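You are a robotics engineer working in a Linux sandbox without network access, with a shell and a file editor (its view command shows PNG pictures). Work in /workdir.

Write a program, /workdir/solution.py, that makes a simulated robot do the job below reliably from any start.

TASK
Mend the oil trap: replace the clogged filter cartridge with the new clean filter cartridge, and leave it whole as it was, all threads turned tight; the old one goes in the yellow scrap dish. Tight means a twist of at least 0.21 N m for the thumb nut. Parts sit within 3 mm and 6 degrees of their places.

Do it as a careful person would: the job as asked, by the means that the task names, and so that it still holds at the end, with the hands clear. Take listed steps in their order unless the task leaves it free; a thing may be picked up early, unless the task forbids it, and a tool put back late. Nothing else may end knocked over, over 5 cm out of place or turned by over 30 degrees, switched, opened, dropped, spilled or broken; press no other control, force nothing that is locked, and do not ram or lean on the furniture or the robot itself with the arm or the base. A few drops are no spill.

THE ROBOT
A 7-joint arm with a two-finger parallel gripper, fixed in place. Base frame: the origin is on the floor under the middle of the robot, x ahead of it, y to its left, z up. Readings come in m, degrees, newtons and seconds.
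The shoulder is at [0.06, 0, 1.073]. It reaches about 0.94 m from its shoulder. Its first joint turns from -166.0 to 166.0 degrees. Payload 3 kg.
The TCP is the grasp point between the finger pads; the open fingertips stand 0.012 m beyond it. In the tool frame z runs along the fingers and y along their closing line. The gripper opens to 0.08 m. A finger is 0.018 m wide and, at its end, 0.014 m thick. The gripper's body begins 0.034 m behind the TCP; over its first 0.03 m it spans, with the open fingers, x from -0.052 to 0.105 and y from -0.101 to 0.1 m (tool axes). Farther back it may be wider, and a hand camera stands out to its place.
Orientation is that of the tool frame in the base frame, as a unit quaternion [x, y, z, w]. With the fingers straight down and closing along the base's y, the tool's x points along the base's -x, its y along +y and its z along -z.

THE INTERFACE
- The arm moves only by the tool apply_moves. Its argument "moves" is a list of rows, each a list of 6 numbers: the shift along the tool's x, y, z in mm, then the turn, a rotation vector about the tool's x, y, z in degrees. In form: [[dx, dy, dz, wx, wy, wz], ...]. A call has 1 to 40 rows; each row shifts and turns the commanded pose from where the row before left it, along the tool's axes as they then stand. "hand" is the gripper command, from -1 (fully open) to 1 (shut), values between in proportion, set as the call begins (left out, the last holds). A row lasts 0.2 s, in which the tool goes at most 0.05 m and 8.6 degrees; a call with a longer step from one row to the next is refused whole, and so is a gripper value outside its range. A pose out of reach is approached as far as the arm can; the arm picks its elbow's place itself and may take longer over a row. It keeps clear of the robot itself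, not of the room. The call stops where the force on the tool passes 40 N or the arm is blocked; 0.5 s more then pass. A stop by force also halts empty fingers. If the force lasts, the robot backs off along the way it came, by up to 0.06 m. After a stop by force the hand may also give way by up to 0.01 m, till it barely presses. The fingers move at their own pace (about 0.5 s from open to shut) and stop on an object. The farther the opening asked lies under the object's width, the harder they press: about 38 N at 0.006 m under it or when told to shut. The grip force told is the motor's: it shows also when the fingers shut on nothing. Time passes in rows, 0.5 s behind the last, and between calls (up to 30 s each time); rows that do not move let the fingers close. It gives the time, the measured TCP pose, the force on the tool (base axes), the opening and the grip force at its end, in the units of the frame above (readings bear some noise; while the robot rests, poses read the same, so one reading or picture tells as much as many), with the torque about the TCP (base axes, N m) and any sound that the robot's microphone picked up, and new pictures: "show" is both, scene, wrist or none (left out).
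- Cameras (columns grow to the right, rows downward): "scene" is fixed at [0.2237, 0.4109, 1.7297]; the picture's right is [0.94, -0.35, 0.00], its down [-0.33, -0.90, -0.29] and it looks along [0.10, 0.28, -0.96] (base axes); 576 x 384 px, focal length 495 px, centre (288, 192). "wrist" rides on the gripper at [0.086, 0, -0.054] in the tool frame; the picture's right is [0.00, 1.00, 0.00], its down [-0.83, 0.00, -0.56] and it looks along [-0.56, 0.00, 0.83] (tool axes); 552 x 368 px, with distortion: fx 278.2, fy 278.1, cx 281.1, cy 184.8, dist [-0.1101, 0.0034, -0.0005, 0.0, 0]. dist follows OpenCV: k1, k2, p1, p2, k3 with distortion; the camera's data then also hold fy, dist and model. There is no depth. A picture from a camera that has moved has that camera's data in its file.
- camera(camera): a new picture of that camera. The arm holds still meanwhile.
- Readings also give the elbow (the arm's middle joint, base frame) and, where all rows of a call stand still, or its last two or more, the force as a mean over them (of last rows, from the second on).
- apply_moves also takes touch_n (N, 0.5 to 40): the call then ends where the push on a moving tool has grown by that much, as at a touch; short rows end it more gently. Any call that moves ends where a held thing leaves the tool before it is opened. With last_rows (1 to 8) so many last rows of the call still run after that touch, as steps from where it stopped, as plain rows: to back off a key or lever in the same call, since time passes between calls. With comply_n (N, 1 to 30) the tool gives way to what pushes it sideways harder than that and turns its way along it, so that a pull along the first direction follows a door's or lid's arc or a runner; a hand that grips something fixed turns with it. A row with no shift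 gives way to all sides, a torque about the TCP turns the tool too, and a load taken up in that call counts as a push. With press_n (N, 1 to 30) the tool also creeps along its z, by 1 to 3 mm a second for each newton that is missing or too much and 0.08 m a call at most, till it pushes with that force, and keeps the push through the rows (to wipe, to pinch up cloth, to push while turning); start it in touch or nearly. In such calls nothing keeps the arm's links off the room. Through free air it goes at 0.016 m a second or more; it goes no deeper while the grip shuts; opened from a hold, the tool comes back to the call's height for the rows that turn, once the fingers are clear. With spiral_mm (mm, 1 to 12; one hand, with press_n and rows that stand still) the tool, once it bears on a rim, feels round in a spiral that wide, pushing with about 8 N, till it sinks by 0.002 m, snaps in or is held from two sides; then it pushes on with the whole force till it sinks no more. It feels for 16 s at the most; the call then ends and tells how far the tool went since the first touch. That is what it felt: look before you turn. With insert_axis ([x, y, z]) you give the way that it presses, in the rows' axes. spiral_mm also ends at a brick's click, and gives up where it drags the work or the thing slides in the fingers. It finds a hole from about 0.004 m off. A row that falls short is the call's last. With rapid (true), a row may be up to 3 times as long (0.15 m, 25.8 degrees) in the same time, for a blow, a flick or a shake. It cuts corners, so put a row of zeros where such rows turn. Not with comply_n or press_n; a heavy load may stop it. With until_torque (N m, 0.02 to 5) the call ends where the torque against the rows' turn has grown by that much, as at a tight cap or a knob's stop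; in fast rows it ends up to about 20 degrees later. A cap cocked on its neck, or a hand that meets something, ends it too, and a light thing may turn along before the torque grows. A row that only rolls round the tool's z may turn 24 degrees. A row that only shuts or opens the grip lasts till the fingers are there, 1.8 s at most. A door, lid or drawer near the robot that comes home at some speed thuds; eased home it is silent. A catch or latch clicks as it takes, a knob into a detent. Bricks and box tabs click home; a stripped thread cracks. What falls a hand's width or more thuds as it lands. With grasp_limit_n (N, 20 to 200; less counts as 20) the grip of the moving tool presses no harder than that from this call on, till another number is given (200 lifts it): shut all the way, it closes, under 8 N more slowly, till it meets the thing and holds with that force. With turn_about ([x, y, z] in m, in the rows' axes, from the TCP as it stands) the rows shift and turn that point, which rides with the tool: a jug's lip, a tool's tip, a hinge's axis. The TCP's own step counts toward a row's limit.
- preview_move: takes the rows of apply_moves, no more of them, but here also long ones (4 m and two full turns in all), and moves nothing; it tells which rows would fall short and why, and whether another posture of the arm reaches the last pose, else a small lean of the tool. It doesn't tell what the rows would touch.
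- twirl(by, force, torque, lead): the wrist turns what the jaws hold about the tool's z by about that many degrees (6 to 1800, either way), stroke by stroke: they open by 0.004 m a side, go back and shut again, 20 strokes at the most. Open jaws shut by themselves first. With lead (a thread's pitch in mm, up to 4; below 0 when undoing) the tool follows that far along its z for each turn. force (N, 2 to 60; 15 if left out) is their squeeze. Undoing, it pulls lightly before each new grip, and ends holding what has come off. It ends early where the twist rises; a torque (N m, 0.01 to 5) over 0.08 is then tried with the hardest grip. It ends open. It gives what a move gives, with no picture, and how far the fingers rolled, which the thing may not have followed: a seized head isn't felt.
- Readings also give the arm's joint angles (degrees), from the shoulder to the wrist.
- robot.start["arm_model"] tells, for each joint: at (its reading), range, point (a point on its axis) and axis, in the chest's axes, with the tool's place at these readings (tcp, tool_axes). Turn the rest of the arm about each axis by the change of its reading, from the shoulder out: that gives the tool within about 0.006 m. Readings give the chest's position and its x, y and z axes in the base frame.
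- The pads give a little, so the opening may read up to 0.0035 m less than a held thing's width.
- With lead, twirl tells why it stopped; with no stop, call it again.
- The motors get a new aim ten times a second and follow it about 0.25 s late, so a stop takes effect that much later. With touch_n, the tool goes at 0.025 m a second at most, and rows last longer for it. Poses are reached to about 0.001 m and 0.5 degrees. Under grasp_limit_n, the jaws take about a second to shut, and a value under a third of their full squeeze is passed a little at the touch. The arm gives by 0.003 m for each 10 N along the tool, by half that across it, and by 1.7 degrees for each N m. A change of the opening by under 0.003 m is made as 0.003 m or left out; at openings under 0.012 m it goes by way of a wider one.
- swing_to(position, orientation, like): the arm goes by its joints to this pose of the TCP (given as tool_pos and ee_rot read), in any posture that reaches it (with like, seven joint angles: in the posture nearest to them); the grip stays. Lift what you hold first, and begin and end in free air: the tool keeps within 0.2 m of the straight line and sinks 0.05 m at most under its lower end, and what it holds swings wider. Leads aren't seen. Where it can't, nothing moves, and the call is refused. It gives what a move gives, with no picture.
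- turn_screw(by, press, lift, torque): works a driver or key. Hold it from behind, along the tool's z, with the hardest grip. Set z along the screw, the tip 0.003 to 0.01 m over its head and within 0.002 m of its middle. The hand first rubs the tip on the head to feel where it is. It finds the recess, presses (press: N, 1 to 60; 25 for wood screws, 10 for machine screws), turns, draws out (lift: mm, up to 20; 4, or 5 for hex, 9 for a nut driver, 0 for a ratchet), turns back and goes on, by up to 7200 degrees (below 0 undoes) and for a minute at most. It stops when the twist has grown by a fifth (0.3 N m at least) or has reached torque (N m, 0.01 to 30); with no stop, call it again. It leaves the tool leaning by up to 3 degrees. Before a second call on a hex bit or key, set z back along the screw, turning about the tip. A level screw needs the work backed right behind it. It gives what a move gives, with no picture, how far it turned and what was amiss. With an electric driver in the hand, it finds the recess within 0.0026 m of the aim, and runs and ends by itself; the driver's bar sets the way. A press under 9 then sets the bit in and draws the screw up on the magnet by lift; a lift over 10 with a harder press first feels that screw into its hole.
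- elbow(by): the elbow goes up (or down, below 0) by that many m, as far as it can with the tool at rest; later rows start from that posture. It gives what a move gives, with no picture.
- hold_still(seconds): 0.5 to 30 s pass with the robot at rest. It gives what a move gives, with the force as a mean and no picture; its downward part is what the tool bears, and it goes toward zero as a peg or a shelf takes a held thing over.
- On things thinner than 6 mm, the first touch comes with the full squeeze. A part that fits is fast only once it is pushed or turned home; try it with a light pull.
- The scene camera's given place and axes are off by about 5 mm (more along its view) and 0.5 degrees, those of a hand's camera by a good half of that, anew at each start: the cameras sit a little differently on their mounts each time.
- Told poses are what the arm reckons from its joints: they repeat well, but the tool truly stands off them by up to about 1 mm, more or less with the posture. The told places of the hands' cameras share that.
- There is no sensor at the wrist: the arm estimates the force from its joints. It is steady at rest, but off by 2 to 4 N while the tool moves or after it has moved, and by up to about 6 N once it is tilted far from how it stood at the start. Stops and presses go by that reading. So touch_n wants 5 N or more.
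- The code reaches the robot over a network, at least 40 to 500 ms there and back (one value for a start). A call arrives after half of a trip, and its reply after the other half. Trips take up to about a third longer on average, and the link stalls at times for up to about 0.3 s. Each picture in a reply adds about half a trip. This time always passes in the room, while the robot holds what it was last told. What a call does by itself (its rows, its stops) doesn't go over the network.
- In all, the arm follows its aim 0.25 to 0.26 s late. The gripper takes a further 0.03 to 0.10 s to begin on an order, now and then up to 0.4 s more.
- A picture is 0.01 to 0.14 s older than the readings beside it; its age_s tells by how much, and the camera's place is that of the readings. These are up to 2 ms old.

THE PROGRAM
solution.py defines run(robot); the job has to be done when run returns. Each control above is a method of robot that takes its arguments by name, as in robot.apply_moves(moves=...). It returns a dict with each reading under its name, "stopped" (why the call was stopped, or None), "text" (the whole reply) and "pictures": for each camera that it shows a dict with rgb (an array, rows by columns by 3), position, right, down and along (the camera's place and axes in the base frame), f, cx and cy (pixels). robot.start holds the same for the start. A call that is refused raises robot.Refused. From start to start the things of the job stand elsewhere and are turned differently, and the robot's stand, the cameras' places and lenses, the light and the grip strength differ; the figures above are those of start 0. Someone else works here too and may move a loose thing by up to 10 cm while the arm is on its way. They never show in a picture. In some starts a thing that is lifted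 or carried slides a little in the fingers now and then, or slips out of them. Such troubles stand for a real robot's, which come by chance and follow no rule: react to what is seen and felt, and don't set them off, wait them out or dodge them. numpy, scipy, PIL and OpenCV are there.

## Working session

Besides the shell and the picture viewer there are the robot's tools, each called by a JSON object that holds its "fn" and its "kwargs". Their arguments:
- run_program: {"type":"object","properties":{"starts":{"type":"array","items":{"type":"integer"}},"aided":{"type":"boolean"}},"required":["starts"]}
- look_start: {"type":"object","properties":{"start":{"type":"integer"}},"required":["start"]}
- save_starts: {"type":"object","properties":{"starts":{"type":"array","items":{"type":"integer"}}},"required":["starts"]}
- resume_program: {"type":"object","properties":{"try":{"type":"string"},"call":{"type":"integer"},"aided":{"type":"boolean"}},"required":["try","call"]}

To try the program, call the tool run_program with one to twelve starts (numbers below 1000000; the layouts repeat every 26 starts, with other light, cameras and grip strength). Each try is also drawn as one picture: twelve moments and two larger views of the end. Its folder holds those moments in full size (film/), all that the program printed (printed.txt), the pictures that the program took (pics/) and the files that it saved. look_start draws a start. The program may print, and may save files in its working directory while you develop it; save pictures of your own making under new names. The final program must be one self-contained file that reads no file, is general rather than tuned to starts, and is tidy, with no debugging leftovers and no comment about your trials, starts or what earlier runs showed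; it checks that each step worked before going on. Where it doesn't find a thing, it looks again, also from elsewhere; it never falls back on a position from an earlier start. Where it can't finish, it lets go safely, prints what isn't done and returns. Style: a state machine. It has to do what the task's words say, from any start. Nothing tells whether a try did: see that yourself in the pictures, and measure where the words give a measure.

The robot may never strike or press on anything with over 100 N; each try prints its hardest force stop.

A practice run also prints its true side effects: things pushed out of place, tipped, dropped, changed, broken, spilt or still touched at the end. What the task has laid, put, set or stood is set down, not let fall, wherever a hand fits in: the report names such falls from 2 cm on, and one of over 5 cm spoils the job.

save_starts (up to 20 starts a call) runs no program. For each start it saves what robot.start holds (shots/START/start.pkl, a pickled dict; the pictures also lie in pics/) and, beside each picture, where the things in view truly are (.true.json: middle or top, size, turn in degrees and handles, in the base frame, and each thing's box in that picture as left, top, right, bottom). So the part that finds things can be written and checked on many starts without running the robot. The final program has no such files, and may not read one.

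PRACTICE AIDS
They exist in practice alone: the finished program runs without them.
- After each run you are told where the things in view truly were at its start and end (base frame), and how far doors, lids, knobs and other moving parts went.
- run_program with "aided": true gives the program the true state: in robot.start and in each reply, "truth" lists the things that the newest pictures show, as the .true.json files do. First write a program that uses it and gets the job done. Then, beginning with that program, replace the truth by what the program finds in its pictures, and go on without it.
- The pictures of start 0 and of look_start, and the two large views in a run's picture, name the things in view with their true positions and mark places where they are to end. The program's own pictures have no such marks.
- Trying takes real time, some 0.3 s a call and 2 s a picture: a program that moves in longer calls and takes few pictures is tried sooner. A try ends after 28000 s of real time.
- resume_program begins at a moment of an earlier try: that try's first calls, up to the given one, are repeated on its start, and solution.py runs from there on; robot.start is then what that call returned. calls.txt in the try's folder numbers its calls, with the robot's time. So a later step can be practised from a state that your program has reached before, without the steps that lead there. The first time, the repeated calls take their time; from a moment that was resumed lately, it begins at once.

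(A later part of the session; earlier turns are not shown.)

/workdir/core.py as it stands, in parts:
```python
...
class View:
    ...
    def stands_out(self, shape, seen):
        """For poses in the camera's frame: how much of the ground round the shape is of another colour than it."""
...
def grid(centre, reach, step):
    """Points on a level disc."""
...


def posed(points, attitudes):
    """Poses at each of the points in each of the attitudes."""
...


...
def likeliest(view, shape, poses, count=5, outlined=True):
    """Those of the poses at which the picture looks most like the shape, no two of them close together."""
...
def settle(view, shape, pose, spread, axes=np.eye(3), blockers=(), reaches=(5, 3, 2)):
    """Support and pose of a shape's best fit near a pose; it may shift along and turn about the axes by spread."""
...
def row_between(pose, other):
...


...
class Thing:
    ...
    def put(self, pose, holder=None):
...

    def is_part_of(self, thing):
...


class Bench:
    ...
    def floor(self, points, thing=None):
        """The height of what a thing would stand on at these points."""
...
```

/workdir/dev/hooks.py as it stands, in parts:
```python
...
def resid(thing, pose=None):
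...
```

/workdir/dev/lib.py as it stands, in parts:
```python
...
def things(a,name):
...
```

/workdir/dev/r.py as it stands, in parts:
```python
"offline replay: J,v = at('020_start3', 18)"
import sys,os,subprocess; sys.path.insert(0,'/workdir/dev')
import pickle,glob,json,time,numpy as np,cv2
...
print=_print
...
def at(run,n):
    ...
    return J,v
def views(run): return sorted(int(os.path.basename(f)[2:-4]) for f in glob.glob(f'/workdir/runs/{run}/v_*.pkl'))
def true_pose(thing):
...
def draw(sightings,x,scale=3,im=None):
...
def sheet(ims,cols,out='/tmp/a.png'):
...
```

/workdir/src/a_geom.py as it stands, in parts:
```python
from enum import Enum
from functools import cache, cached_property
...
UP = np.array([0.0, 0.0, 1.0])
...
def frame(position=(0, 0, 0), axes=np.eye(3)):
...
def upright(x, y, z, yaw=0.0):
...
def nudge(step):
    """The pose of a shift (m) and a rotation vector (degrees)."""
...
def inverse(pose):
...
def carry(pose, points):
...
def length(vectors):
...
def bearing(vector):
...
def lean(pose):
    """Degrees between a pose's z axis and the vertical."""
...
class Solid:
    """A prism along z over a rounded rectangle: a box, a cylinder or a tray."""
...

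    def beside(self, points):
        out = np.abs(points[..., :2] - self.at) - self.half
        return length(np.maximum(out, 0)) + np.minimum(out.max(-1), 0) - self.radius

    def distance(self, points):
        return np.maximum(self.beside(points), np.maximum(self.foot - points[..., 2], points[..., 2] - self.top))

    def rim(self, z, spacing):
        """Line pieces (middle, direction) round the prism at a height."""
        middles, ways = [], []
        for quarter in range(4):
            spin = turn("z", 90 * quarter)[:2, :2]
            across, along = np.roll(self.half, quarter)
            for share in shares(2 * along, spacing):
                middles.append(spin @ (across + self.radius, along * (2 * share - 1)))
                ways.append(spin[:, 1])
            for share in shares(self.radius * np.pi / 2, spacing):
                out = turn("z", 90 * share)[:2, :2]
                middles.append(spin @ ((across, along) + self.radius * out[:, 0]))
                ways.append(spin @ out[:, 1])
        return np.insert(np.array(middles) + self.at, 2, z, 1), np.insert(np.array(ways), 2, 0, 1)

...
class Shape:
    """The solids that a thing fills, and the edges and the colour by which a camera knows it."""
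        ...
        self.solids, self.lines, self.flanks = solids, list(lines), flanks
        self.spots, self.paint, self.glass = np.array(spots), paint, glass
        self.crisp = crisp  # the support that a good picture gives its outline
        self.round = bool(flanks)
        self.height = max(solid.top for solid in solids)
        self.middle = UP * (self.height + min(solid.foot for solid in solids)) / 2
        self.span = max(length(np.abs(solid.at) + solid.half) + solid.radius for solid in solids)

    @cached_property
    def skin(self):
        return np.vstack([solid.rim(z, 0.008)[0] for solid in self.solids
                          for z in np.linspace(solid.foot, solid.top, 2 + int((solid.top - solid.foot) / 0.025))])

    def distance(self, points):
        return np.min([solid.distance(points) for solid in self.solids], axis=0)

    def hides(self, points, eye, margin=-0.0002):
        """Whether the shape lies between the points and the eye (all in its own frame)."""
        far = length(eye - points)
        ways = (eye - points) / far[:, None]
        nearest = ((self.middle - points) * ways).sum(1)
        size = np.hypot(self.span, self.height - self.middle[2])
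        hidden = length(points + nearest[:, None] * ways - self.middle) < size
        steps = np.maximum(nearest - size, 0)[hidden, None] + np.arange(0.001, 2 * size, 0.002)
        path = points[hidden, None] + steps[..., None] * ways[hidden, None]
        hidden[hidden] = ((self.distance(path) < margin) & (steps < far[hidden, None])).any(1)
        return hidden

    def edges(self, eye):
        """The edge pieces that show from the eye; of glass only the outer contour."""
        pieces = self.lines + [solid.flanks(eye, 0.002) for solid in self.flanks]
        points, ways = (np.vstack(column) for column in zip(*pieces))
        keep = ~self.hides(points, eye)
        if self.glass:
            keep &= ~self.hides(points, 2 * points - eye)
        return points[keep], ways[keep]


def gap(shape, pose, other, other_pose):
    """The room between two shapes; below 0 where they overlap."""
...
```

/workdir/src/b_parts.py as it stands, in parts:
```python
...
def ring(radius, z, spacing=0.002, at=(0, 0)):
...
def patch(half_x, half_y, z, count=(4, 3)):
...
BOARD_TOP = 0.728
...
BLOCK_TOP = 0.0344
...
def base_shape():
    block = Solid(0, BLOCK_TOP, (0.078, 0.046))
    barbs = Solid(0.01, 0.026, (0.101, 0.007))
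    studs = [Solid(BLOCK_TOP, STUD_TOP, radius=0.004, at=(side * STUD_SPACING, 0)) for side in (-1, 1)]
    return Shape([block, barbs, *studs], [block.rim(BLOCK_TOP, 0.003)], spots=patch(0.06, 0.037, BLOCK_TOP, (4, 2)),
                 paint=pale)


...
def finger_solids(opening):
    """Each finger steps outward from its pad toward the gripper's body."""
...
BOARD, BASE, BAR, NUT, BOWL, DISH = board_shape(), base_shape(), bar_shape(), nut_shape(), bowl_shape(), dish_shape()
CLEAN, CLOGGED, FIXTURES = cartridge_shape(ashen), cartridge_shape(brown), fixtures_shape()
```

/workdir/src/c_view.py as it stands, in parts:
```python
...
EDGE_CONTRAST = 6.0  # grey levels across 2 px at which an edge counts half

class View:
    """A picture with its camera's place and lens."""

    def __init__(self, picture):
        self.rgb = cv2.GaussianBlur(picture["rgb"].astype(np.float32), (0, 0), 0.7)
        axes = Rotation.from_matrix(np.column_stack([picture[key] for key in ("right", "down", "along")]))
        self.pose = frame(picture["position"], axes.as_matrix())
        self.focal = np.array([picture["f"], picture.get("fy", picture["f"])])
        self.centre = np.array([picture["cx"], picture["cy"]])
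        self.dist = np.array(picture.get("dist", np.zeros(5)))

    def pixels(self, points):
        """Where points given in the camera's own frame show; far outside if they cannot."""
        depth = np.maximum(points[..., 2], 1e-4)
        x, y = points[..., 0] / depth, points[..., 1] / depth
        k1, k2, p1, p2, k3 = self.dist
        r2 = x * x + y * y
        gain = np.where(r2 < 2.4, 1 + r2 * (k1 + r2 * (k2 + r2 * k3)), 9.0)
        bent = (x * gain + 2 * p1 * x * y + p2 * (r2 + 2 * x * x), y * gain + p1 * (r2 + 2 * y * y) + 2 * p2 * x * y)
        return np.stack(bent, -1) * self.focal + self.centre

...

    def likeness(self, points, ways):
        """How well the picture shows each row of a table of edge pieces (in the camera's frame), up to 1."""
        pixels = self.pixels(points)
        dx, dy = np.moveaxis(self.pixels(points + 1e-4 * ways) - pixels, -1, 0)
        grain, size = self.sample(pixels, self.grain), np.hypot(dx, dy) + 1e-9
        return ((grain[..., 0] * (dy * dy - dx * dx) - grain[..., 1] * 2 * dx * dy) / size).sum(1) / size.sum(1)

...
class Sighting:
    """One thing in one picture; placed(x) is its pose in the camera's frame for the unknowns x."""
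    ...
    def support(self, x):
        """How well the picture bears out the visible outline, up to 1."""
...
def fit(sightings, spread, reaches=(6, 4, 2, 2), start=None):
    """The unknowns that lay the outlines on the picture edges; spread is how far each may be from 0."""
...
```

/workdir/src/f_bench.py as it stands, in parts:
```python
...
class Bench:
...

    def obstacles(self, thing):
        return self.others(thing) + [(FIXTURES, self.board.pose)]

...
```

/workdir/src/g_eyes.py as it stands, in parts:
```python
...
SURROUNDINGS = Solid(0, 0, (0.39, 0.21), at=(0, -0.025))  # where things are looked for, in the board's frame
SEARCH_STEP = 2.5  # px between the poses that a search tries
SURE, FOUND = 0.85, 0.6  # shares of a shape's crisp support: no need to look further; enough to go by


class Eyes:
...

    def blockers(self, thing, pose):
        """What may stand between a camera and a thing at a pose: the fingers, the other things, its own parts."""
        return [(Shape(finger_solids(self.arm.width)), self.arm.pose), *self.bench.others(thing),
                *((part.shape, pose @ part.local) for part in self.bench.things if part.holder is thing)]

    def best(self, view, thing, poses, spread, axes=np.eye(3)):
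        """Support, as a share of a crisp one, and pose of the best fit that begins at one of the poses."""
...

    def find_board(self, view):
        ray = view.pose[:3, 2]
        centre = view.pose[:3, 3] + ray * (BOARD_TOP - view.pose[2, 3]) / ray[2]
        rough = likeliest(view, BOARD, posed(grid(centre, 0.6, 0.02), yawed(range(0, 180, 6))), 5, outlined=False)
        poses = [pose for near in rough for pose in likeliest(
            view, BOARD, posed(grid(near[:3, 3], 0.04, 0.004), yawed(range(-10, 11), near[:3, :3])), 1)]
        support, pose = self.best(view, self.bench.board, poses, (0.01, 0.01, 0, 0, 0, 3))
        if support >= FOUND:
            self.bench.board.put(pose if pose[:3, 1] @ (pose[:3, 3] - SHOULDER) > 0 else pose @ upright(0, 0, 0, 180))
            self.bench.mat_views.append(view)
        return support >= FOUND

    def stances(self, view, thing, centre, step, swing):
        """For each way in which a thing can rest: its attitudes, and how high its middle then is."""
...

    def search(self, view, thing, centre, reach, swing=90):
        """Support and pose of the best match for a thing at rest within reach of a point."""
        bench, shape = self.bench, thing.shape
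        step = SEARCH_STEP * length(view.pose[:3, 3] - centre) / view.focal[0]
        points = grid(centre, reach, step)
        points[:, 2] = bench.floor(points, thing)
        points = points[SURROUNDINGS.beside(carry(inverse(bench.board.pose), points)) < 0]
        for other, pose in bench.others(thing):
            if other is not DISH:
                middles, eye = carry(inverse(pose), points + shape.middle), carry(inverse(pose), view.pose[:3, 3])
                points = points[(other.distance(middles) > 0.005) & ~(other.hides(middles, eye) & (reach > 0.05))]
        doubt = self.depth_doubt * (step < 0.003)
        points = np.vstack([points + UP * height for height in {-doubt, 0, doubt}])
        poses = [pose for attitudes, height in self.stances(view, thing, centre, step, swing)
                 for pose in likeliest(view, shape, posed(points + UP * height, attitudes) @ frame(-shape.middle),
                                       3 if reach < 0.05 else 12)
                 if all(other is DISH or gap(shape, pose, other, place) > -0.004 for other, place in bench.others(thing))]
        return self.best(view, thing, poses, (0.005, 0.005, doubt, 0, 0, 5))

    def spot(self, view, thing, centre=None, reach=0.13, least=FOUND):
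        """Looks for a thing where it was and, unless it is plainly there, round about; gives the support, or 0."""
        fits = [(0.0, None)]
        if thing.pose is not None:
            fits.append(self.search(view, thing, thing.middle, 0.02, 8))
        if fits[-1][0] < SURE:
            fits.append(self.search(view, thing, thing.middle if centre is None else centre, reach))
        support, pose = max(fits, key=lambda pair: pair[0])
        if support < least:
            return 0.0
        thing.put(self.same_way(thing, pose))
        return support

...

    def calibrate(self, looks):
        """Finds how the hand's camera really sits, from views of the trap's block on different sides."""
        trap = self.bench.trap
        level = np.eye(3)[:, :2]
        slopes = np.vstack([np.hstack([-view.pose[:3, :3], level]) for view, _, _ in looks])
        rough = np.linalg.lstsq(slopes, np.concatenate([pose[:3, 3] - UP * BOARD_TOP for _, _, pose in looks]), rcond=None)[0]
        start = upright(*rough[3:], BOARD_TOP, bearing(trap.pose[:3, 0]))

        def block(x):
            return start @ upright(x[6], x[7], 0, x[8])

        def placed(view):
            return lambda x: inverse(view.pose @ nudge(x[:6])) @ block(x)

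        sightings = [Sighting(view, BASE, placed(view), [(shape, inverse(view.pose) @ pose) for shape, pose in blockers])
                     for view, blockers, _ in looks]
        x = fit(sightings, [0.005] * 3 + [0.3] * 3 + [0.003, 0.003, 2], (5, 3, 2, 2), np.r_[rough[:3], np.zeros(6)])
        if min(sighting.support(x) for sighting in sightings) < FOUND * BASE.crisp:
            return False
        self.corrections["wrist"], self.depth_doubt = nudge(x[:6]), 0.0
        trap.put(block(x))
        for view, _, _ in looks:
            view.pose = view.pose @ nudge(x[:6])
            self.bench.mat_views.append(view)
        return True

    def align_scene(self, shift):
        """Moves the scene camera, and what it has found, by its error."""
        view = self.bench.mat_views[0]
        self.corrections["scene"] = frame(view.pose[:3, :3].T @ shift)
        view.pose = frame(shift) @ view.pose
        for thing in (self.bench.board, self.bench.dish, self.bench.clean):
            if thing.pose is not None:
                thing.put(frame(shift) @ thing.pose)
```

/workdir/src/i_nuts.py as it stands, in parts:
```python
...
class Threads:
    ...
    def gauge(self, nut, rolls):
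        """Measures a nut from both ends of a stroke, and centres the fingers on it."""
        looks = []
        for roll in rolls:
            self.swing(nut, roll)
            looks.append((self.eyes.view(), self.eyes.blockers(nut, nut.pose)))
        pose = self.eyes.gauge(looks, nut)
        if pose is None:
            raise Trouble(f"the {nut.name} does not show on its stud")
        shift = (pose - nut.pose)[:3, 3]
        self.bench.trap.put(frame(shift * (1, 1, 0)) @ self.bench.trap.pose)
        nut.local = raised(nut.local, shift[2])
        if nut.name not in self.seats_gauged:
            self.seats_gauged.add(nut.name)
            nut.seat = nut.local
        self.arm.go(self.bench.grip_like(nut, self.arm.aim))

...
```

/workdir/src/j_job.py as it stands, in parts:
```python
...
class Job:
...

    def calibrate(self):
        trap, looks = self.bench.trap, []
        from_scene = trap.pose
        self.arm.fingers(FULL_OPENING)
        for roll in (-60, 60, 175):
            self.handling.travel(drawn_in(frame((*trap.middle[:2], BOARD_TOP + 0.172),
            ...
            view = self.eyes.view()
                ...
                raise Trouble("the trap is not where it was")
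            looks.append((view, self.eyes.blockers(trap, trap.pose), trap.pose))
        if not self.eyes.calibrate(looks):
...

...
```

View /tmp/a.png

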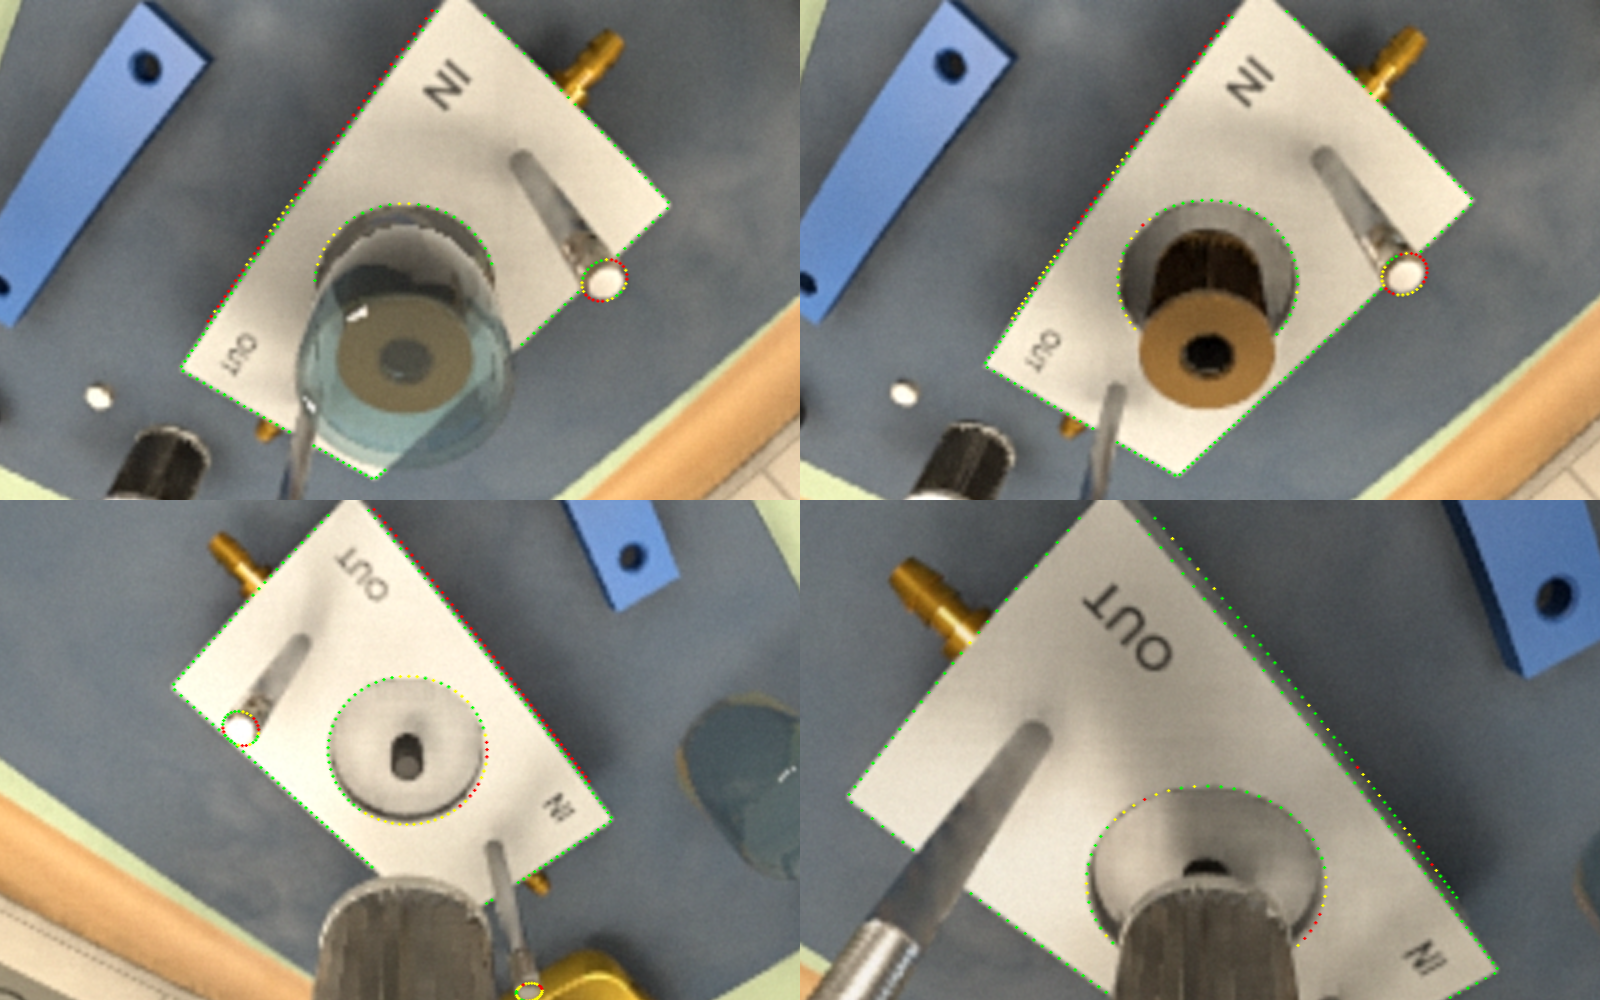

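```bash
cd /workdir && cat > dev/ed.py <<'EOF'
def sub(f,a,b,n=1):
    f='/workdir/'+f; s=open(f).read(); assert s.count(a)>=1,(f,a); assert n==0 or s.count(a)==1,('many',f,a); open(f,'w').write(s.replace(a,b))
def between(f,a,b,new):
    "replace from the start of a up to (not including) b; b=None: to the end"
    f='/workdir/'+f; s=open(f).read(); assert s.count(a)==1,(f,a,s.count(a)); i=s.index(a); j=len(s) if b is None else s.index(b,i+1); open(f,'w').write(s[:i]+new+s[j:])
EOF
python3 - <<'EOF'
import sys; sys.path.insert(0,'/workdir/dev')
from ed import *
sub('src/b_parts.py','''    return Shape([block, barbs, *studs], [block.rim(BLOCK_TOP, 0.003)], spots=patch(0.06, 0.037, BLOCK_TOP, (4, 2)),
                 paint=pale)''','''    lines = [block.rim(BLOCK_TOP, 0.003), block.rim(0, 0.006), ring(0.0305, BLOCK_TOP, 0.004)]
    return Shape([block, barbs, *studs], lines, spots=patch(0.06, 0.037, BLOCK_TOP, (4, 2)), paint=pale, crisp=0.8)''')
between('src/g_eyes.py','    def calibrate(','    def align_scene','''    def calibrate(self, looks):
        """Finds how the hand's camera really sits, from views of the trap and where each of them puts it."""
        trap = self.bench.trap
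        slopes = np.vstack([np.hstack([-view.pose[:3, :3], np.eye(3)[:, :2]]) for view, _ in looks])
        rough = np.linalg.lstsq(slopes, np.concatenate([pose[:3, 3] - UP * BOARD_TOP for _, pose in looks]), None)[0]
        start = upright(*rough[3:], BOARD_TOP, bearing(trap.pose[:3, 0]))
        members = [(BASE, np.eye(4))] + [(part.shape, part.local) for part in self.bench.things if part.holder is trap]

        def block(x):
            return start @ upright(x[6], x[7], 0, x[8])

        def sighting(view, pose, shape, local):
            return Sighting(view, shape, lambda x: inverse(view.pose @ nudge(x[:6])) @ block(x) @ local,
                            [(other, inverse(view.pose) @ pose @ at) for other, at in members if at is not local])

        sightings = [sighting(*look, *member) for look in looks for member in members if member[0] in (BASE, BAR, NUT)]
        x = fit(sightings, [0.005] * 3 + [0.3] * 3 + [0.003, 0.003, 2], (8, 6, 4, 3, 2, 2), np.r_[rough[:3], [0] * 6])
        self.last = sightings, x
        if np.median([each.support(x) / each.shape.crisp for each in sightings]) < FOUND:
            return False
        self.corrections["wrist"], self.depth_doubt = nudge(x[:6]), 0.0
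        trap.put(block(x))
        for view, _ in looks:
            view.pose = view.pose @ nudge(x[:6])
            self.bench.mat_views.append(view)
        return True

''')
sub('src/j_job.py','looks.append((view, self.eyes.blockers(trap, trap.pose), trap.pose))','looks.append((view, trap.pose))')
between('src/g_eyes.py','    def search(','    def spot(','''    def search(self, view, thing, centre, reach, swing=90):
        """Support and pose of the best match for a thing at rest within reach of a point."""
        bench, shape, wide = self.bench, thing.shape, reach > 0.05
        fine = SEARCH_STEP * length(view.pose[:3, 3] - centre) / view.focal[0]
        step = max(fine, WIDE_STEP * wide)
        points = grid(centre, reach, step)
        points[:, 2] = bench.floor(points, thing)
        points = points[SURROUNDINGS.beside(carry(inverse(bench.board.pose), points)) < 0]
        others = [other for other in bench.things if other.pose is not None and other is not bench.dish
                  and self.arm not in (other.holder, other) and not other.is_part_of(thing)]
        for other in others * (thing is not bench.trap):
            middles, eye = (carry(inverse(other.pose), point) for point in (points + shape.middle, view.pose[:3, 3]))
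            points = points[(other.shape.distance(middles) > 0.005) & ~(other.shape.hides(middles, eye) & wide)]
        doubt = self.depth_doubt * (fine < 0.003)
        points = np.vstack([points + UP * height for height in {-doubt * (not wide), 0, doubt * (not wide)}])
        coarse = view.shrunk(fine / step)
        poses = [pose for attitudes, height in self.stances(view, thing, centre, step, swing)
                 for pose in likeliest(coarse, shape, posed(points + UP * height, attitudes) @ frame(-shape.middle),
                                       12 if wide else 3)
                 if all(gap(shape, pose, other.shape, other.pose) > -0.004 for other in others)]
        return self.best(view, thing, poses, (0.005, 0.005, doubt, 0, 0, 5))

''')
sub('src/g_eyes.py','self.arm not in (other.holder, other)','other.holder is not self.arm')
sub('src/g_eyes.py','''SEARCH_STEP = 2.5  # px between the poses that a search tries
''','''SEARCH_STEP = 2.5  # px between the poses that a search tries
WIDE_STEP = 0.004  # the least distance between them in a wide search
''')
sub('src/c_view.py','''    def pixels(self, points):''','''    def shrunk(self, scale):
        """The same view with fewer pixels."""
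        if scale > 0.95:
            return self
        small = copy(self)
        small.rgb = cv2.resize(self.rgb, None, fx=scale, fy=scale, interpolation=cv2.INTER_AREA)
        small.focal, small.centre = self.focal * scale, (self.centre + 0.5) * scale - 0.5
        small.grain = grain_of(small.rgb)
        return small

    def pixels(self, points):''')
between('src/c_view.py','    @cached_property\n    def grain','    def likeness','')
sub('src/c_view.py','''class View:''','''def grain_of(rgb):
    """The direction of the edges at each pixel, as a doubled angle of length up to 1."""
    dx, dy = (cv2.Sobel(rgb, cv2.CV_32F, *order, scale=0.25) for order in ((1, 0), (0, 1)))
    xx, yy, xy = (dx * dx).sum(2), (dy * dy).sum(2), (dx * dy).sum(2)
    return cv2.GaussianBlur(np.dstack([xx - yy, 2 * xy]) / (xx + yy + 2 * EDGE_CONTRAST ** 2)[..., None], (0, 0), 1.2)


class View:''')
sub('src/c_view.py','''        axes = Rotation.from_matrix(np.column_stack''','''        self.grain = grain_of(self.rgb)
        axes = Rotation.from_matrix(np.column_stack''')
sub('src/a_geom.py','from enum import Enum','from copy import copy\nfrom enum import Enum')
EOF
cat > /tmp/g3.py <<'EOF'
import sys; sys.path.insert(0,'/workdir/dev')
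from r import *
ims=[]
for run in sys.argv[1:] or ('020_start3','020_start1','020_start8','020_start13'):
    vs=views(run); looks=[]
    for n in vs[1:4]:
        J,v=at(run,n); t0=time.time(); s=J.eyes.spot(v,J.bench.trap); looks.append((v,J.bench.trap.pose)); print('  ',n,'%.2f'%s,resid(J.bench.trap),'%.1f'%(time.time()-t0))
    t0=time.time(); ok=J.eyes.calibrate(looks); C=J.eyes.corrections['wrist']; S,x=J.eyes.last
    print(run,ok,np.array(row_between(np.eye(4),C)),resid(J.bench.trap),np.array([s.support(x)/s.shape.crisp for s in S]),'%.1f'%(time.time()-t0))
    for k in range(3):
        S[4*k].view.pose=S[4*k].view.told; ims.append(draw(S[4*k:4*k+4],x,1)[:300,50:500])
    for n in vs[4:]:
        J,v=at(run,n); v.pose=v.told@C; tr=J.bench.trap
        if length(J.arm.pose[:2,3]-tr.pose[:2,3])<0.07:
            s=J.eyes.spot(v,tr); print('     ',n,'z%.3f'%J.arm.pose[2,3],'%.2f'%s,resid(tr))
        if n>80 and n<140: continue
sheet(ims[:6],3)
EOF
python3 /tmp/g3.py 2>&1 | cut -c1-200
```

```text
   5 1.09 err [-1.5  -0.87  0.22] tilt 0.0/0 dyaw -0.1 0.3
   7 1.07 err [ 2.08 -2.69 -0.95] tilt 0.0/0 dyaw -0.1 0.4
   9 1.07 err [ 1.78  1.64 -0.05] tilt 0.0/0 dyaw -0.2 0.5
020_start3 True [-0.96  2.12  1.45  0.05  0.24 -0.01] err [ 0.78 -0.6  -0.5 ] tilt 0.0/0 dyaw -0.1 [0.66 0.64 0.52 0.77 0.71 0.22 0.81 0.49 0.61 0.14 0.76 0.51] 1.3
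      12 z0.880 1.10 err [-0.01 -0.15 -0.5 ] tilt 0.0/0 dyaw 0.1
      16 z0.848 0.00 err [-0.64 -2.87 -0.5 ] tilt 0.0/0 dyaw -0.0
      18 z0.848 1.02 err [ 0.85 -0.47 -0.5 ] tilt 0.0/0 dyaw 0.2
      23 z0.880 1.10 err [ 0.5  -0.61 -0.5 ] tilt 0.0/0 dyaw -0.0
      27 z0.848 0.00 err [-0.02 -3.34 -0.5 ] tilt 0.0/0 dyaw -0.1
      29 z0.848 1.03 err [ 0.82 -0.29 -0.5 ] tilt 0.0/0 dyaw 0.1
      33 z0.880 1.12 err [ 0.56 -0.46 -0.5 ] tilt 0.0/0 dyaw -0.1
      37 z0.848 0.00 err [ 0.08 -3.19 -0.5 ] tilt 0.0/0 dyaw -0.2
      39 z0.848 1.03 err [ 0.66 -0.43 -0.5 ] tilt 0.0/0 dyaw 0.1
      43 z0.881 1.12 err [ 0.51 -0.34 -0.5 ] tilt 0.0/0 dyaw -0.1
      47 z0.848 0.00 err [-0.12 -3.06 -0.5 ] tilt 0.0/0 dyaw -0.1
      49 z0.849 1.03 err [ 0.35 -0.76 -0.5 ] tilt 0.0/0 dyaw 0.0
   5 1.00 err [-2.75 -2.1   4.  ] tilt 0.0/0 dyaw 0.0 0.6
   7 1.11 err [ 1.53 -3.3   3.58] tilt 0.0/0 dyaw -0.1 0.4
   9 1.08 err [0.88 1.22 3.4 ] tilt 0.0/0 dyaw 0.1 0.7
020_start1 True [ 0.74 -1.83  4.06 -0.28  0.32  0.12] err [-0.11 -1.34 -0.5 ] tilt 0.0/0 dyaw 0.0 [0.61 0.85 0.17 0.84 0.56 0.41 0.61 0.52 0.84 0.28 0.4  0.1 ] 0.9
      13 z0.880 1.07 err [-0.6  -1.05 -0.5 ] tilt 0.0/0 dyaw 0.1
      17 z0.847 1.07 err [-0.38 -1.19 -0.5 ] tilt 0.0/0 dyaw 0.1
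      19 z0.847 1.05 err [-0.43 -1.65 -0.5 ] tilt 0.0/0 dyaw 0.1
      24 z0.880 1.08 err [-0.46 -1.35 -0.5 ] tilt 0.0/0 dyaw 0.0
      28 z0.849 1.06 err [-0.19 -1.33 -0.5 ] tilt 0.0/0 dyaw 0.1
      30 z0.848 0.99 err [-0.29 -1.54 -0.5 ] tilt 0.0/0 dyaw 0.1
      38 z0.851 1.05 err [-0.37 -1.67 -0.5 ] tilt 0.0/0 dyaw 0.1
      40 z0.851 1.00 err [-0.21 -1.84 -0.5 ] tilt 0.0/0 dyaw 0.0
      49 z0.855 0.67 err [ 6.48 -2.61 -0.5 ] tilt 0.0/0 dyaw 0.0
      51 z0.855 0.99 err [-0.23 -1.79 -0.5 ] tilt 0.0/0 dyaw -0.0
      62 z0.856 1.06 err [-0.   -1.77 -0.5 ] tilt 0.0/0 dyaw -0.2
      64 z0.855 1.00 err [ 0.12 -1.84 -0.5 ] tilt 0.0/0 dyaw -0.3
      77 z0.880 1.09 err [ 0.38 -1.27 -0.5 ] tilt 0.0/0 dyaw -0.3
      81 z0.848 1.08 err [ 0.21 -1.43 -0.5 ] tilt 0.0/0 dyaw -0.2
      83 z0.849 1.01 err [ 0.32 -1.91 -0.5 ] tilt 0.0/0 dyaw -0.3
      91 z0.852 1.08 err [ 0.24 -0.67 -0.5 ] tilt 0.0/0 dyaw -0.2
      93 z0.852 1.02 err [ 0.13 -1.18 -0.5 ] tilt 0.0/0 dyaw -0.3
      102 z0.853 1.07 err [-0.35 -1.36 -0.5 ] tilt 0.0/0 dyaw 0.1
      104 z0.853 0.99 err [-0.61 -1.68 -0.5 ] tilt 0.0/0 dyaw -0.0
      114 z0.856 1.08 err [ 0.24 -0.87 -0.5 ] tilt 0.0/0 dyaw -0.4
      116 z0.856 1.02 err [-0.   -1.31 -0.5 ] tilt 0.0/0 dyaw -0.4
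      133 z0.880 1.09 err [-0.22 -1.1  -0.5 ] tilt 0.0/0 dyaw -0.5
      149 z0.880 1.11 err [-0.31 -1.05 -0.5 ] tilt 0.0/0 dyaw -0.3
      164 z0.880 1.12 err [-0.22 -1.24 -0.5 ] tilt 0.0/0 dyaw -0.4
      188 z0.909 1.13 err [-0.18 -1.29 -0.5 ] tilt 0.0/0 dyaw -0.4
      191 z0.823 1.05 err [-0.28 -0.82 -0.5 ] tilt 0.0/0 dyaw -0.3
   5 1.00 err [-6.86 -3.36 -0.74] tilt 0.0/0 dyaw -0.3 0.3
   7 1.08 err [ 5.39 -4.14 -0.11] tilt 0.0/0 dyaw -0.3 0.3
   9 1.04 err [ 0.26  6.35 -0.73] tilt 0.0/0 dyaw -0.2 0.5
020_start8 True [ 0.89  4.8   3.7  -0.17  0.26  0.04] err [-0.62 -0.44 -0.5 ] tilt 0.0/0 dyaw -0.2 [ 0.19 -0.05  0.1   0.16  0.28  0.22  0.22  0.04  0.29  0.25  0.07  0.25] 0.8
      13 z0.880 1.05 err [-0.48 -0.19 -0.5 ] tilt 0.0/0 dyaw -0.1
      17 z0.848 1.04 err [-0.39 -0.21 -0.5 ] tilt 0.0/0 dyaw -0.1
      19 z0.848 0.99 err [ 0.03  0.05 -0.5 ] tilt 0.0/0 dyaw -0.0
      28 z0.852 1.04 err [-0.05 -0.32 -0.5 ] tilt 0.0/0 dyaw 0.5
      30 z0.852 0.99 err [ 0.78 -0.12 -0.5 ] tilt 0.0/0 dyaw 0.4
      39 z0.854 1.05 err [-0.49 -0.16 -0.5 ] tilt 0.0/0 dyaw 0.2
      41 z0.855 0.97 err [-0.13  0.43 -0.5 ] tilt 0.0/0 dyaw 0.1
      45 z0.880 1.04 err [-0.45  0.24 -0.5 ] tilt 0.0/0 dyaw 0.3
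      49 z0.853 1.05 err [-0.56  0.05 -0.5 ] tilt 0.0/0 dyaw 0.2
      51 z0.853 0.98 err [-0.2  -0.11 -0.5 ] tilt 0.0/0 dyaw 0.3
      62 z0.856 1.04 err [ 0.21  0.3  -0.5 ] tilt 0.0/0 dyaw 0.4
      64 z0.856 0.97 err [-0.01  0.74 -0.5 ] tilt 0.0/0 dyaw 0.5
      69 z0.880 1.06 err [ 0.3   0.37 -0.5 ] tilt 0.0/0 dyaw 0.4
      74 z0.855 1.06 err [ 0.29  0.39 -0.5 ] tilt 0.0/0 dyaw 0.4
      76 z0.855 0.97 err [ 1.24  0.15 -0.5 ] tilt 0.0/0 dyaw 0.5
      92 z0.880 1.04 err [ 0.13 -0.05 -0.5 ] tilt 0.0/0 dyaw 0.4
      96 z0.848 1.04 err [ 0.15 -0.18 -0.5 ] tilt 0.0/0 dyaw 0.4
      98 z0.847 0.95 err [ 0.01  0.73 -0.5 ] tilt 0.0/0 dyaw 0.5
      106 z0.851 1.04 err [-0.63 -0.3  -0.5 ] tilt 0.0/0 dyaw 0.5
      108 z0.851 0.97 err [-0.9   0.13 -0.5 ] tilt 0.0/0 dyaw 0.7
      116 z0.854 1.04 err [-0.71 -0.43 -0.5 ] tilt 0.0/0 dyaw 0.5
      118 z0.854 1.00 err [-1.29  0.11 -0.5 ] tilt 0.0/0 dyaw 0.7
      129 z0.856 1.03 err [-0.31 -0.61 -0.5 ] tilt 0.0/0 dyaw 0.2
      131 z0.856 0.96 err [-0.12 -0.8  -0.5 ] tilt 0.0/0 dyaw 0.1
      147 z0.880 1.08 err [ 0.12 -0.03 -0.5 ] tilt 0.0/0 dyaw -0.2
      162 z0.881 1.09 err [-0.15  0.02 -0.5 ] tilt 0.0/0 dyaw 0.0
      178 z0.880 1.09 err [-0.04 -0.18 -0.5 ] tilt 0.0/0 dyaw -0.3
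      201 z0.910 1.10 err [ 0.24  0.05 -0.5 ] tilt 0.0/0 dyaw -0.1
      204 z0.822 1.02 err [-0.01  0.19 -0.5 ] tilt 0.0/0 dyaw -0.1
   5 1.12 err [-2.81 -2.48  0.13] tilt 0.0/0 dyaw -0.7 0.5
   8 1.06 err [ 3.72 -0.37 -0.19] tilt 0.0/0 dyaw -0.5 0.4
   10 1.10 err [-0.94  4.05  0.57] tilt 0.0/0 dyaw -0.7 0.5
020_start13 True [ 1.51  0.23  1.52 -0.39  0.4  -0.  ] err [-0.07  0.42 -0.5 ] tilt 0.0/0 dyaw -0.5 [0.29 0.13 0.32 0.58 0.65 0.82 0.64 0.19 0.72 0.04 0.35 0.57] 0.9
      13 z0.880 1.13 err [-0.24  0.2  -0.5 ] tilt 0.0/0 dyaw -0.5
      17 z0.848 0.00 err [-0.34  0.07 -0.5 ] tilt 0.0/0 dyaw -0.6
      19 z0.848 1.06 err [-0.11  0.75 -0.5 ] tilt 0.0/0 dyaw -0.4
      27 z0.852 0.00 err [-0.2 -0.5 -0.5] tilt 0.0/0 dyaw -0.6
      29 z0.851 1.07 err [-0.89 -0.13 -0.5 ] tilt 0.0/0 dyaw -0.3
      38 z0.853 0.00 err [-0.54  0.13 -0.5 ] tilt 0.0/0 dyaw -0.6
      40 z0.854 1.08 err [-1.23  0.86 -0.5 ] tilt 0.0/0 dyaw -0.2
      51 z0.855 1.13 err [-0.5   0.06 -0.5 ] tilt 0.0/0 dyaw 0.1
      53 z0.854 1.08 err [-0.29  0.18 -0.5 ] tilt 0.0/0 dyaw 0.2
      70 z0.880 1.09 err [-0.14  0.25 -0.5 ] tilt 0.0/0 dyaw -0.1
      75 z0.848 1.09 err [ 0.05  0.14 -0.5 ] tilt 0.0/0 dyaw -0.0
      77 z0.848 1.12 err [-0.22  0.18 -0.5 ] tilt 0.0/0 dyaw 0.3
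      85 z0.851 1.10 err [-0.09  0.22 -0.5 ] tilt 0.0/0 dyaw -0.0
      87 z0.850 1.11 err [-0.49  0.26 -0.5 ] tilt 0.0/0 dyaw 0.3
      95 z0.853 1.10 err [-0.14 -0.02 -0.5 ] tilt 0.0/0 dyaw -0.1
      97 z0.854 1.15 err [-0.73  0.09 -0.5 ] tilt 0.0/0 dyaw 0.3
      108 z0.855 1.10 err [-0.15  0.1  -0.5 ] tilt 0.0/0 dyaw -0.1
      110 z0.855 1.14 err [-0.45  0.29 -0.5 ] tilt 0.0/0 dyaw 0.1
      126 z0.880 1.11 err [-0.46 -0.06 -0.5 ] tilt 0.0/0 dyaw -0.2
      143 z0.880 1.11 err [-0.03 -0.38 -0.5 ] tilt 0.0/0 dyaw -0.2
      166 z0.881 1.13 err [-0.34 -0.24 -0.5 ] tilt 0.0/0 dyaw -0.1
      188 z0.910 1.12 err [-0.38 -0.16 -0.5 ] tilt 0.0/0 dyaw -0.0
      192 z0.823 1.07 err [-0.17  0.03 -0.5 ] tilt 0.0/0 dyaw -0.1
```

```bash
cd /workdir && python3 - <<'EOF'
import sys; sys.path.insert(0,'/workdir/dev')
from ed import *
sub('src/a_geom.py','''    def beside(self, points):''','''    def moved(self, shift):
        return Solid(self.foot + shift[2], self.top + shift[2], self.half, self.radius, self.at + shift[:2])

    def beside(self, points):''')
sub('src/a_geom.py','''    def distance(self, points):
        return np.min(''','''    def bearing(self, parts):
        """This shape with upright parts on it, given as shapes and their places; glass hides what is in it."""
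        whole = copy(self)
        whole.solids = self.solids + [solid.moved(place[:3, 3]) for shape, place in parts for solid in shape.solids]
        whole.lines = self.lines + [(carry(place, points), ways @ place[:3, :3].T)
                                    for shape, place in parts if not shape.glass for points, ways in shape.lines]
        return whole

    def distance(self, points):
        return np.min(''')
sub('src/a_geom.py','def bearing(self, parts)','def with_parts(self, parts)')
sub('src/f_bench.py','''    def obstacles(self, thing):''','''    def whole(self, thing):
        """A thing's shape with the parts that sit on it."""
        return thing.shape.with_parts([(part.shape, part.local) for part in self.things if part.holder is thing])

    def obstacles(self, thing):''')
between('src/g_eyes.py','    def blockers(','    def find_board','''    def blockers(self, thing):
        """What may stand between a camera and a thing: the fingers and the other things."""
        return [(Shape(finger_solids(self.arm.width)), self.arm.pose), *self.bench.others(thing)]

    def best(self, view, thing, poses, spread, axes=np.eye(3)):
        """Support, as a share of a crisp one, and pose of the best fit that begins at one of the poses."""
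        fits, shape = [(0.0, None)], self.bench.whole(thing)
        for pose in poses:
            yaws = not shape.round or lean(pose) > 45
            support, pose = settle(view, shape, pose, np.multiply(spread, (1, 1, 1, 1, 1, yaws)), axes,
                                   self.blockers(thing))
            if thing.shape in (CLEAN, CLOGGED) and thing.holder is None:
                support *= view.stands_out(shape, inverse(view.pose) @ pose[None])[0] ** 2
            fits.append((support, pose))
        support, pose = max(fits, key=lambda pair: pair[0])
        return support / shape.crisp, pose

''')
sub('src/g_eyes.py','bench, shape, wide = self.bench, thing.shape, reach > 0.05','bench, shape, wide = self.bench, self.bench.whole(thing), reach > 0.05')
sub('src/i_nuts.py','self.eyes.blockers(nut, nut.pose)','self.eyes.blockers(nut)')
between('src/g_eyes.py','        members = [(BASE','        self.corrections["wrist"], self.depth','''
        def block(x):
            return start @ upright(x[6], x[7], 0, x[8])

        def placed(view):
            return lambda x: inverse(view.pose @ nudge(x[:6])) @ block(x)

        sightings = [Sighting(view, self.bench.whole(trap), placed(view)) for view, _ in looks]
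        x = fit(sightings, [0.005] * 3 + [0.3] * 3 + [0.003, 0.003, 2], (8, 6, 4, 3, 2, 2), np.r_[rough[:3], [0] * 6])
        self.last = sightings, x, [sighting.support(x) for sighting in sightings]
        if min(sighting.support(x) for sighting in sightings) < FOUND * BASE.crisp:
            return False
''')
sub('src/b_parts.py','paint=pale, crisp=0.8)','paint=pale, crisp=0.75)')
EOF
cat > /tmp/g3.py <<'EOF'
import sys; sys.path.insert(0,'/workdir/dev')
from r import *
ims=[]
for run in sys.argv[1:] or ('020_start3','020_start1','020_start8','020_start13'):
    vs=views(run); looks=[]
    for n in vs[1:4]:
        J,v=at(run,n); t0=time.time(); s=J.eyes.spot(v,J.bench.trap); looks.append((v,J.bench.trap.pose)); print('  ',n,'%.2f'%s,resid(J.bench.trap),'%.1f'%(time.time()-t0))
    t0=time.time(); ok=J.eyes.calibrate(looks); C=J.eyes.corrections['wrist']; S,x,su=J.eyes.last
    print(run,ok,np.array(row_between(np.eye(4),C)),resid(J.bench.trap),np.array(su),'%.1f'%(time.time()-t0))
    for k in range(3):
        S[k].view.pose=S[k].view.told; ims.append(draw(S[k:k+1],x,1)[:300,50:500])
    E=[];su=[]
    for n in vs[4:]:
        J,v=at(run,n); v.pose=v.told@C; tr=J.bench.trap
        if length(J.arm.pose[:2,3]-tr.pose[:2,3])<0.07:
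            su.append(J.eyes.spot(v,tr)); E.append((tr.pose-true_pose(tr))[:2,3]*1e3)
    print('   ',len(E),'support',min(su),np.median(su),'err',np.mean(E,0),np.std(E,0),np.abs(E-np.mean(E,0)).max(0))
sheet(ims[:6],3)
EOF
python3 /tmp/g3.py 2>&1 | cut -c1-200; grep -H 'bowl' runs/020_start{1,8}/log.txt | cut -c10-200
```

```text
   5 0.97 err [-1.53 -0.71 -0.18] tilt 0.0/0 dyaw -0.1 0.9
   7 0.99 err [ 2.02 -2.62 -0.76] tilt 0.0/0 dyaw -0.1 0.9
   9 0.92 err [ 1.85  1.55 -0.24] tilt 0.0/0 dyaw -0.2 0.9
020_start3 True [-1.    2.09  1.42  0.04  0.26 -0.05] err [ 0.76 -0.6  -0.5 ] tilt 0.0/0 dyaw -0.0 [0.73 0.74 0.68] 2.8
    12 support 0.0 0.956658519817781 err [ 0.35 -1.33] [0.51 1.28] [0.99 2.02]
   5 0.92 err [-2.44 -1.88  4.17] tilt 0.0/0 dyaw 0.0 1.9
   7 0.98 err [ 1.34 -2.86  3.12] tilt 0.0/0 dyaw -0.1 0.9
   9 0.85 err [0.84 1.09 3.55] tilt 0.0/0 dyaw 0.2 7.8
020_start1 True [ 0.78 -1.89  4.01 -0.3   0.31  0.13] err [-0.11 -1.36 -0.5 ] tilt 0.0/0 dyaw 0.0 [0.7  0.74 0.64] 2.6
    26 support 0.613722019606966 0.870277045536586 err [0.14 0.17] [0.55 2.86] [1.35 6.86]
   5 0.87 err [-6.82 -2.96 -0.51] tilt 0.0/0 dyaw -0.4 1.7
   7 0.94 err [ 5.1  -4.26 -0.28] tilt 0.0/0 dyaw -0.2 1.3
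   9 0.81 err [ 0.38  6.21 -0.41] tilt 0.0/0 dyaw -0.1 8.5
020_start8 True [ 0.98  4.75  3.68 -0.19  0.23  0.04] err [-0.61 -0.44 -0.5 ] tilt 0.0/0 dyaw -0.2 [0.64 0.71 0.61] 2.6
    29 support 0.0 0.8516400645967167 err [-0.17  0.11] [0.77 0.86] [2.49 3.16]
   5 0.98 err [-2.7  -2.12 -0.21] tilt 0.0/0 dyaw -0.8 1.9
   8 0.95 err [ 3.55 -0.2   0.22] tilt 0.0/0 dyaw -0.4 1.5
   10 0.91 err [-0.8   3.83  0.66] tilt 0.0/0 dyaw -0.7 1.5
020_start13 True [ 1.57  0.18  1.48 -0.4   0.38 -0.01] err [-0.09  0.41 -0.5 ] tilt 0.0/0 dyaw -0.5 [0.75 0.73 0.69] 2.7
    23 support 0.0 0.9165543118769164 err [-1.46  0.31] [3.11 0.62] [8.29 1.41]
start1/log.txt:[152 329] clasp bowl w 0.0575 err [-0.9 -1.3  0. ] tilt 0.0/0 tool-err [ 1.6 -0.2 -0. ] local [ 0.8  0.  50.9] (0.0s)
start1/log.txt:[156 336] see_held bowl True [0.74, 0.81] err [ 0.4 -1.5  1.5] tilt 0.2/0 tool-err [ 1.  -1.1 -1.5] local [ 0.2  0.1 49.7] (0.4s)
start1/log.txt:[158 346] lower bowl above 1.4 err [-0.5 -1.6  1.4] tilt 0.1/0 tool-err [ 1.6 -0.4 -1.4] local [ 0.2  0.1 49.7] (0.0s)
start1/log.txt:[161 350] spot bowl 0.70 [0.7, 0.7] err [ 0.1 -1.1 -0. ] tilt 0.0/0 (1.3s)
start1/log.txt:[161 350] let_go bowl err [ 0.1 -1.1 -0. ] tilt 0.0/0 (1.3s)
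start8/log.txt:[166 310] clasp bowl w 0.0568 err [-0.1  1.   0. ] tilt 0.0/0 tool-err [-1.   0.2  0. ] local [ 0.6  0.  48.6] (0.0s)
start8/log.txt:[169 316] see_held bowl True [0.76, 0.79] err [-0.4  1.   1.2] tilt 0.6/0 tool-err [-1.   0.4 -1.2] local [ 0.7  0.7 47.9] (0.6s)
start8/log.txt:[172 326] lower bowl above 0.9 err [-0.2  0.4  0.9] tilt 0.1/0 tool-err [-0.4  0.1 -0.9] local [ 0.7  0.7 47.9] (0.0s)
start8/log.txt:[175 329] spot bowl 0.80 [0.8, 0.8] err [-0.6  0.6  0. ] tilt 0.0/0 (1.1s)
start8/log.txt:[175 329] let_go bowl err [-0.6  0.6  0. ] tilt 0.0/0 (1.2s)
```

```bash
cd /workdir && python3 - <<'EOF'
import sys; sys.path.insert(0,'/workdir/dev')
from ed import *
sub('src/a_geom.py','''    def rim(self, z, spacing):''','''    def hides(self, points, eye, margin):
        """Whether the prism, grown by a margin, lies between the points and the eye."""
        ways = eye - points + 1e-9
        ends = (np.array([self.foot - margin, self.top + margin]) - points[:, 2:]) / ways[:, 2:]
        level = length(ways[:, :2])
        nearest = ((self.at - points[:, :2]) * ways[:, :2]).sum(1) / level ** 2
        reach = (length(self.half) + self.radius + margin) / level
        first = np.max([ends.min(1), nearest - reach, 0.001 / length(ways)], 0)
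        last = np.min([ends.max(1), nearest + reach, np.ones(len(points))], 0)
        path = points + np.linspace(first, last, 11)[..., None] * ways
        return (first < last) & (self.beside(path) < margin).any(0)

    def rim(self, z, spacing):''')
between('src/a_geom.py','        far = length(eye - points)','    def edges(','''        return np.any([solid.hides(points, eye, margin) for solid in self.solids], axis=0)

''')
EOF
sed -i "s/            su.append(J.eyes.spot(v,tr)); E.append((tr.pose-true_pose(tr))\[:2,3\]\*1e3)/            su.append(J.eyes.spot(v,tr)); E.append((tr.pose-true_pose(tr))[:2,3]*1e3)\n            if su[-1]<.85 or length(E[-1])>2.2: print('      ',n,'z%.3f'%J.arm.pose[2,3],'%.2f'%su[-1],E[-1])/" /tmp/g3.py; python3 /tmp/g3.py 2>&1 | cut -c1-200
```

```text
   5 0.97 err [-1.54 -0.71 -0.18] tilt 0.0/0 dyaw -0.1 0.5
   7 0.99 err [ 2.02 -2.62 -0.76] tilt 0.0/0 dyaw -0.1 0.5
   9 0.92 err [ 1.85  1.55 -0.24] tilt 0.0/0 dyaw -0.2 0.7
020_start3 True [-1.01  2.09  1.42  0.04  0.26 -0.05] err [ 0.76 -0.6  -0.5 ] tilt 0.0/0 dyaw -0.0 [0.73 0.74 0.68] 0.5
       16 z0.848 0.00 [-0.64 -2.87]
       27 z0.848 0.00 [-0.02 -3.34]
       37 z0.848 0.00 [ 0.08 -3.19]
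       47 z0.848 0.00 [-0.12 -3.06]
    12 support 0.0 0.9622335326421758 err [ 0.35 -1.33] [0.51 1.27] [0.99 2.01]
   5 0.92 err [-2.43 -1.88  4.16] tilt 0.0/0 dyaw 0.0 0.6
   7 0.98 err [ 1.34 -2.86  3.12] tilt 0.0/0 dyaw -0.1 0.4
   9 0.85 err [0.84 1.09 3.55] tilt 0.0/0 dyaw 0.2 3.1
020_start1 True [ 0.78 -1.89  4.01 -0.3   0.31  0.13] err [-0.11 -1.36 -0.5 ] tilt 0.0/0 dyaw 0.0 [0.7  0.74 0.64] 0.4
       19 z0.847 0.68 [0.97 6.87]
       30 z0.848 0.66 [0.67 4.7 ]
       40 z0.851 0.66 [1.12 5.53]
       49 z0.855 0.00 [ 0.16 -1.24]
       51 z0.855 0.63 [1.11 6.03]
       62 z0.856 0.83 [-0.01 -1.68]
       64 z0.855 0.63 [1.63 8.09]
       104 z0.853 0.84 [-0.07 -1.51]
    26 support 0.0 0.8705852465779184 err [0.17 0.25] [0.56 2.99] [1.47 7.84]
   5 0.87 err [-6.82 -2.96 -0.51] tilt 0.0/0 dyaw -0.4 0.5
   7 0.94 err [ 5.09 -4.26 -0.28] tilt 0.0/0 dyaw -0.2 0.4
   9 0.81 err [ 0.38  6.21 -0.41] tilt 0.0/0 dyaw -0.1 2.1
020_start8 True [ 0.97  4.75  3.67 -0.19  0.24  0.04] err [-0.61 -0.44 -0.5 ] tilt 0.0/0 dyaw -0.2 [0.64 0.71 0.61] 0.4
       17 z0.848 0.83 [-0.38 -0.67]
       28 z0.852 0.83 [ 0.06 -0.69]
       30 z0.852 0.83 [ 1.01 -0.16]
       39 z0.854 0.83 [-0.43 -0.6 ]
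       41 z0.855 0.74 [-0.05  0.46]
       49 z0.853 0.81 [-0.46 -0.32]
       51 z0.853 0.72 [-0.04 -0.08]
       64 z0.856 0.78 [0.14 0.74]
       76 z0.855 0.75 [1.4  0.14]
       108 z0.851 0.67 [-2.65  3.24]
       116 z0.854 0.85 [-0.71 -0.38]
       118 z0.854 0.69 [-2.32  2.63]
       129 z0.856 0.82 [-0.39 -0.63]
       131 z0.856 0.00 [-0.29  0.13]
    29 support 0.0 0.8548156134693791 err [-0.18  0.11] [0.77 0.85] [2.47 3.13]
   5 0.99 err [-2.69 -2.12 -0.21] tilt 0.0/0 dyaw -0.8 0.5
   8 0.96 err [ 3.54 -0.19  0.2 ] tilt 0.0/0 dyaw -0.4 0.4
   10 0.91 err [-0.8   3.84  0.68] tilt 0.0/0 dyaw -0.7 0.6
020_start13 True [ 1.57  0.18  1.48 -0.4   0.38 -0.01] err [-0.09  0.41 -0.5 ] tilt 0.0/0 dyaw -0.5 [0.75 0.73 0.69] 0.5
       17 z0.848 0.00 [-0.34  0.07]
       27 z0.852 0.00 [-0.2 -0.5]
       38 z0.853 0.00 [-0.54  0.13]
       51 z0.855 0.00 [ 0.17 -0.48]
       77 z0.848 0.65 [-9.53  1.59]
       87 z0.850 0.67 [-9.25  1.7 ]
       97 z0.854 0.64 [-8.63  1.57]
       110 z0.855 0.69 [ 9.97 -0.74]
    23 support 0.0 0.9142140294817306 err [-0.99  0.25] [3.8  0.65] [10.96  1.45]
```

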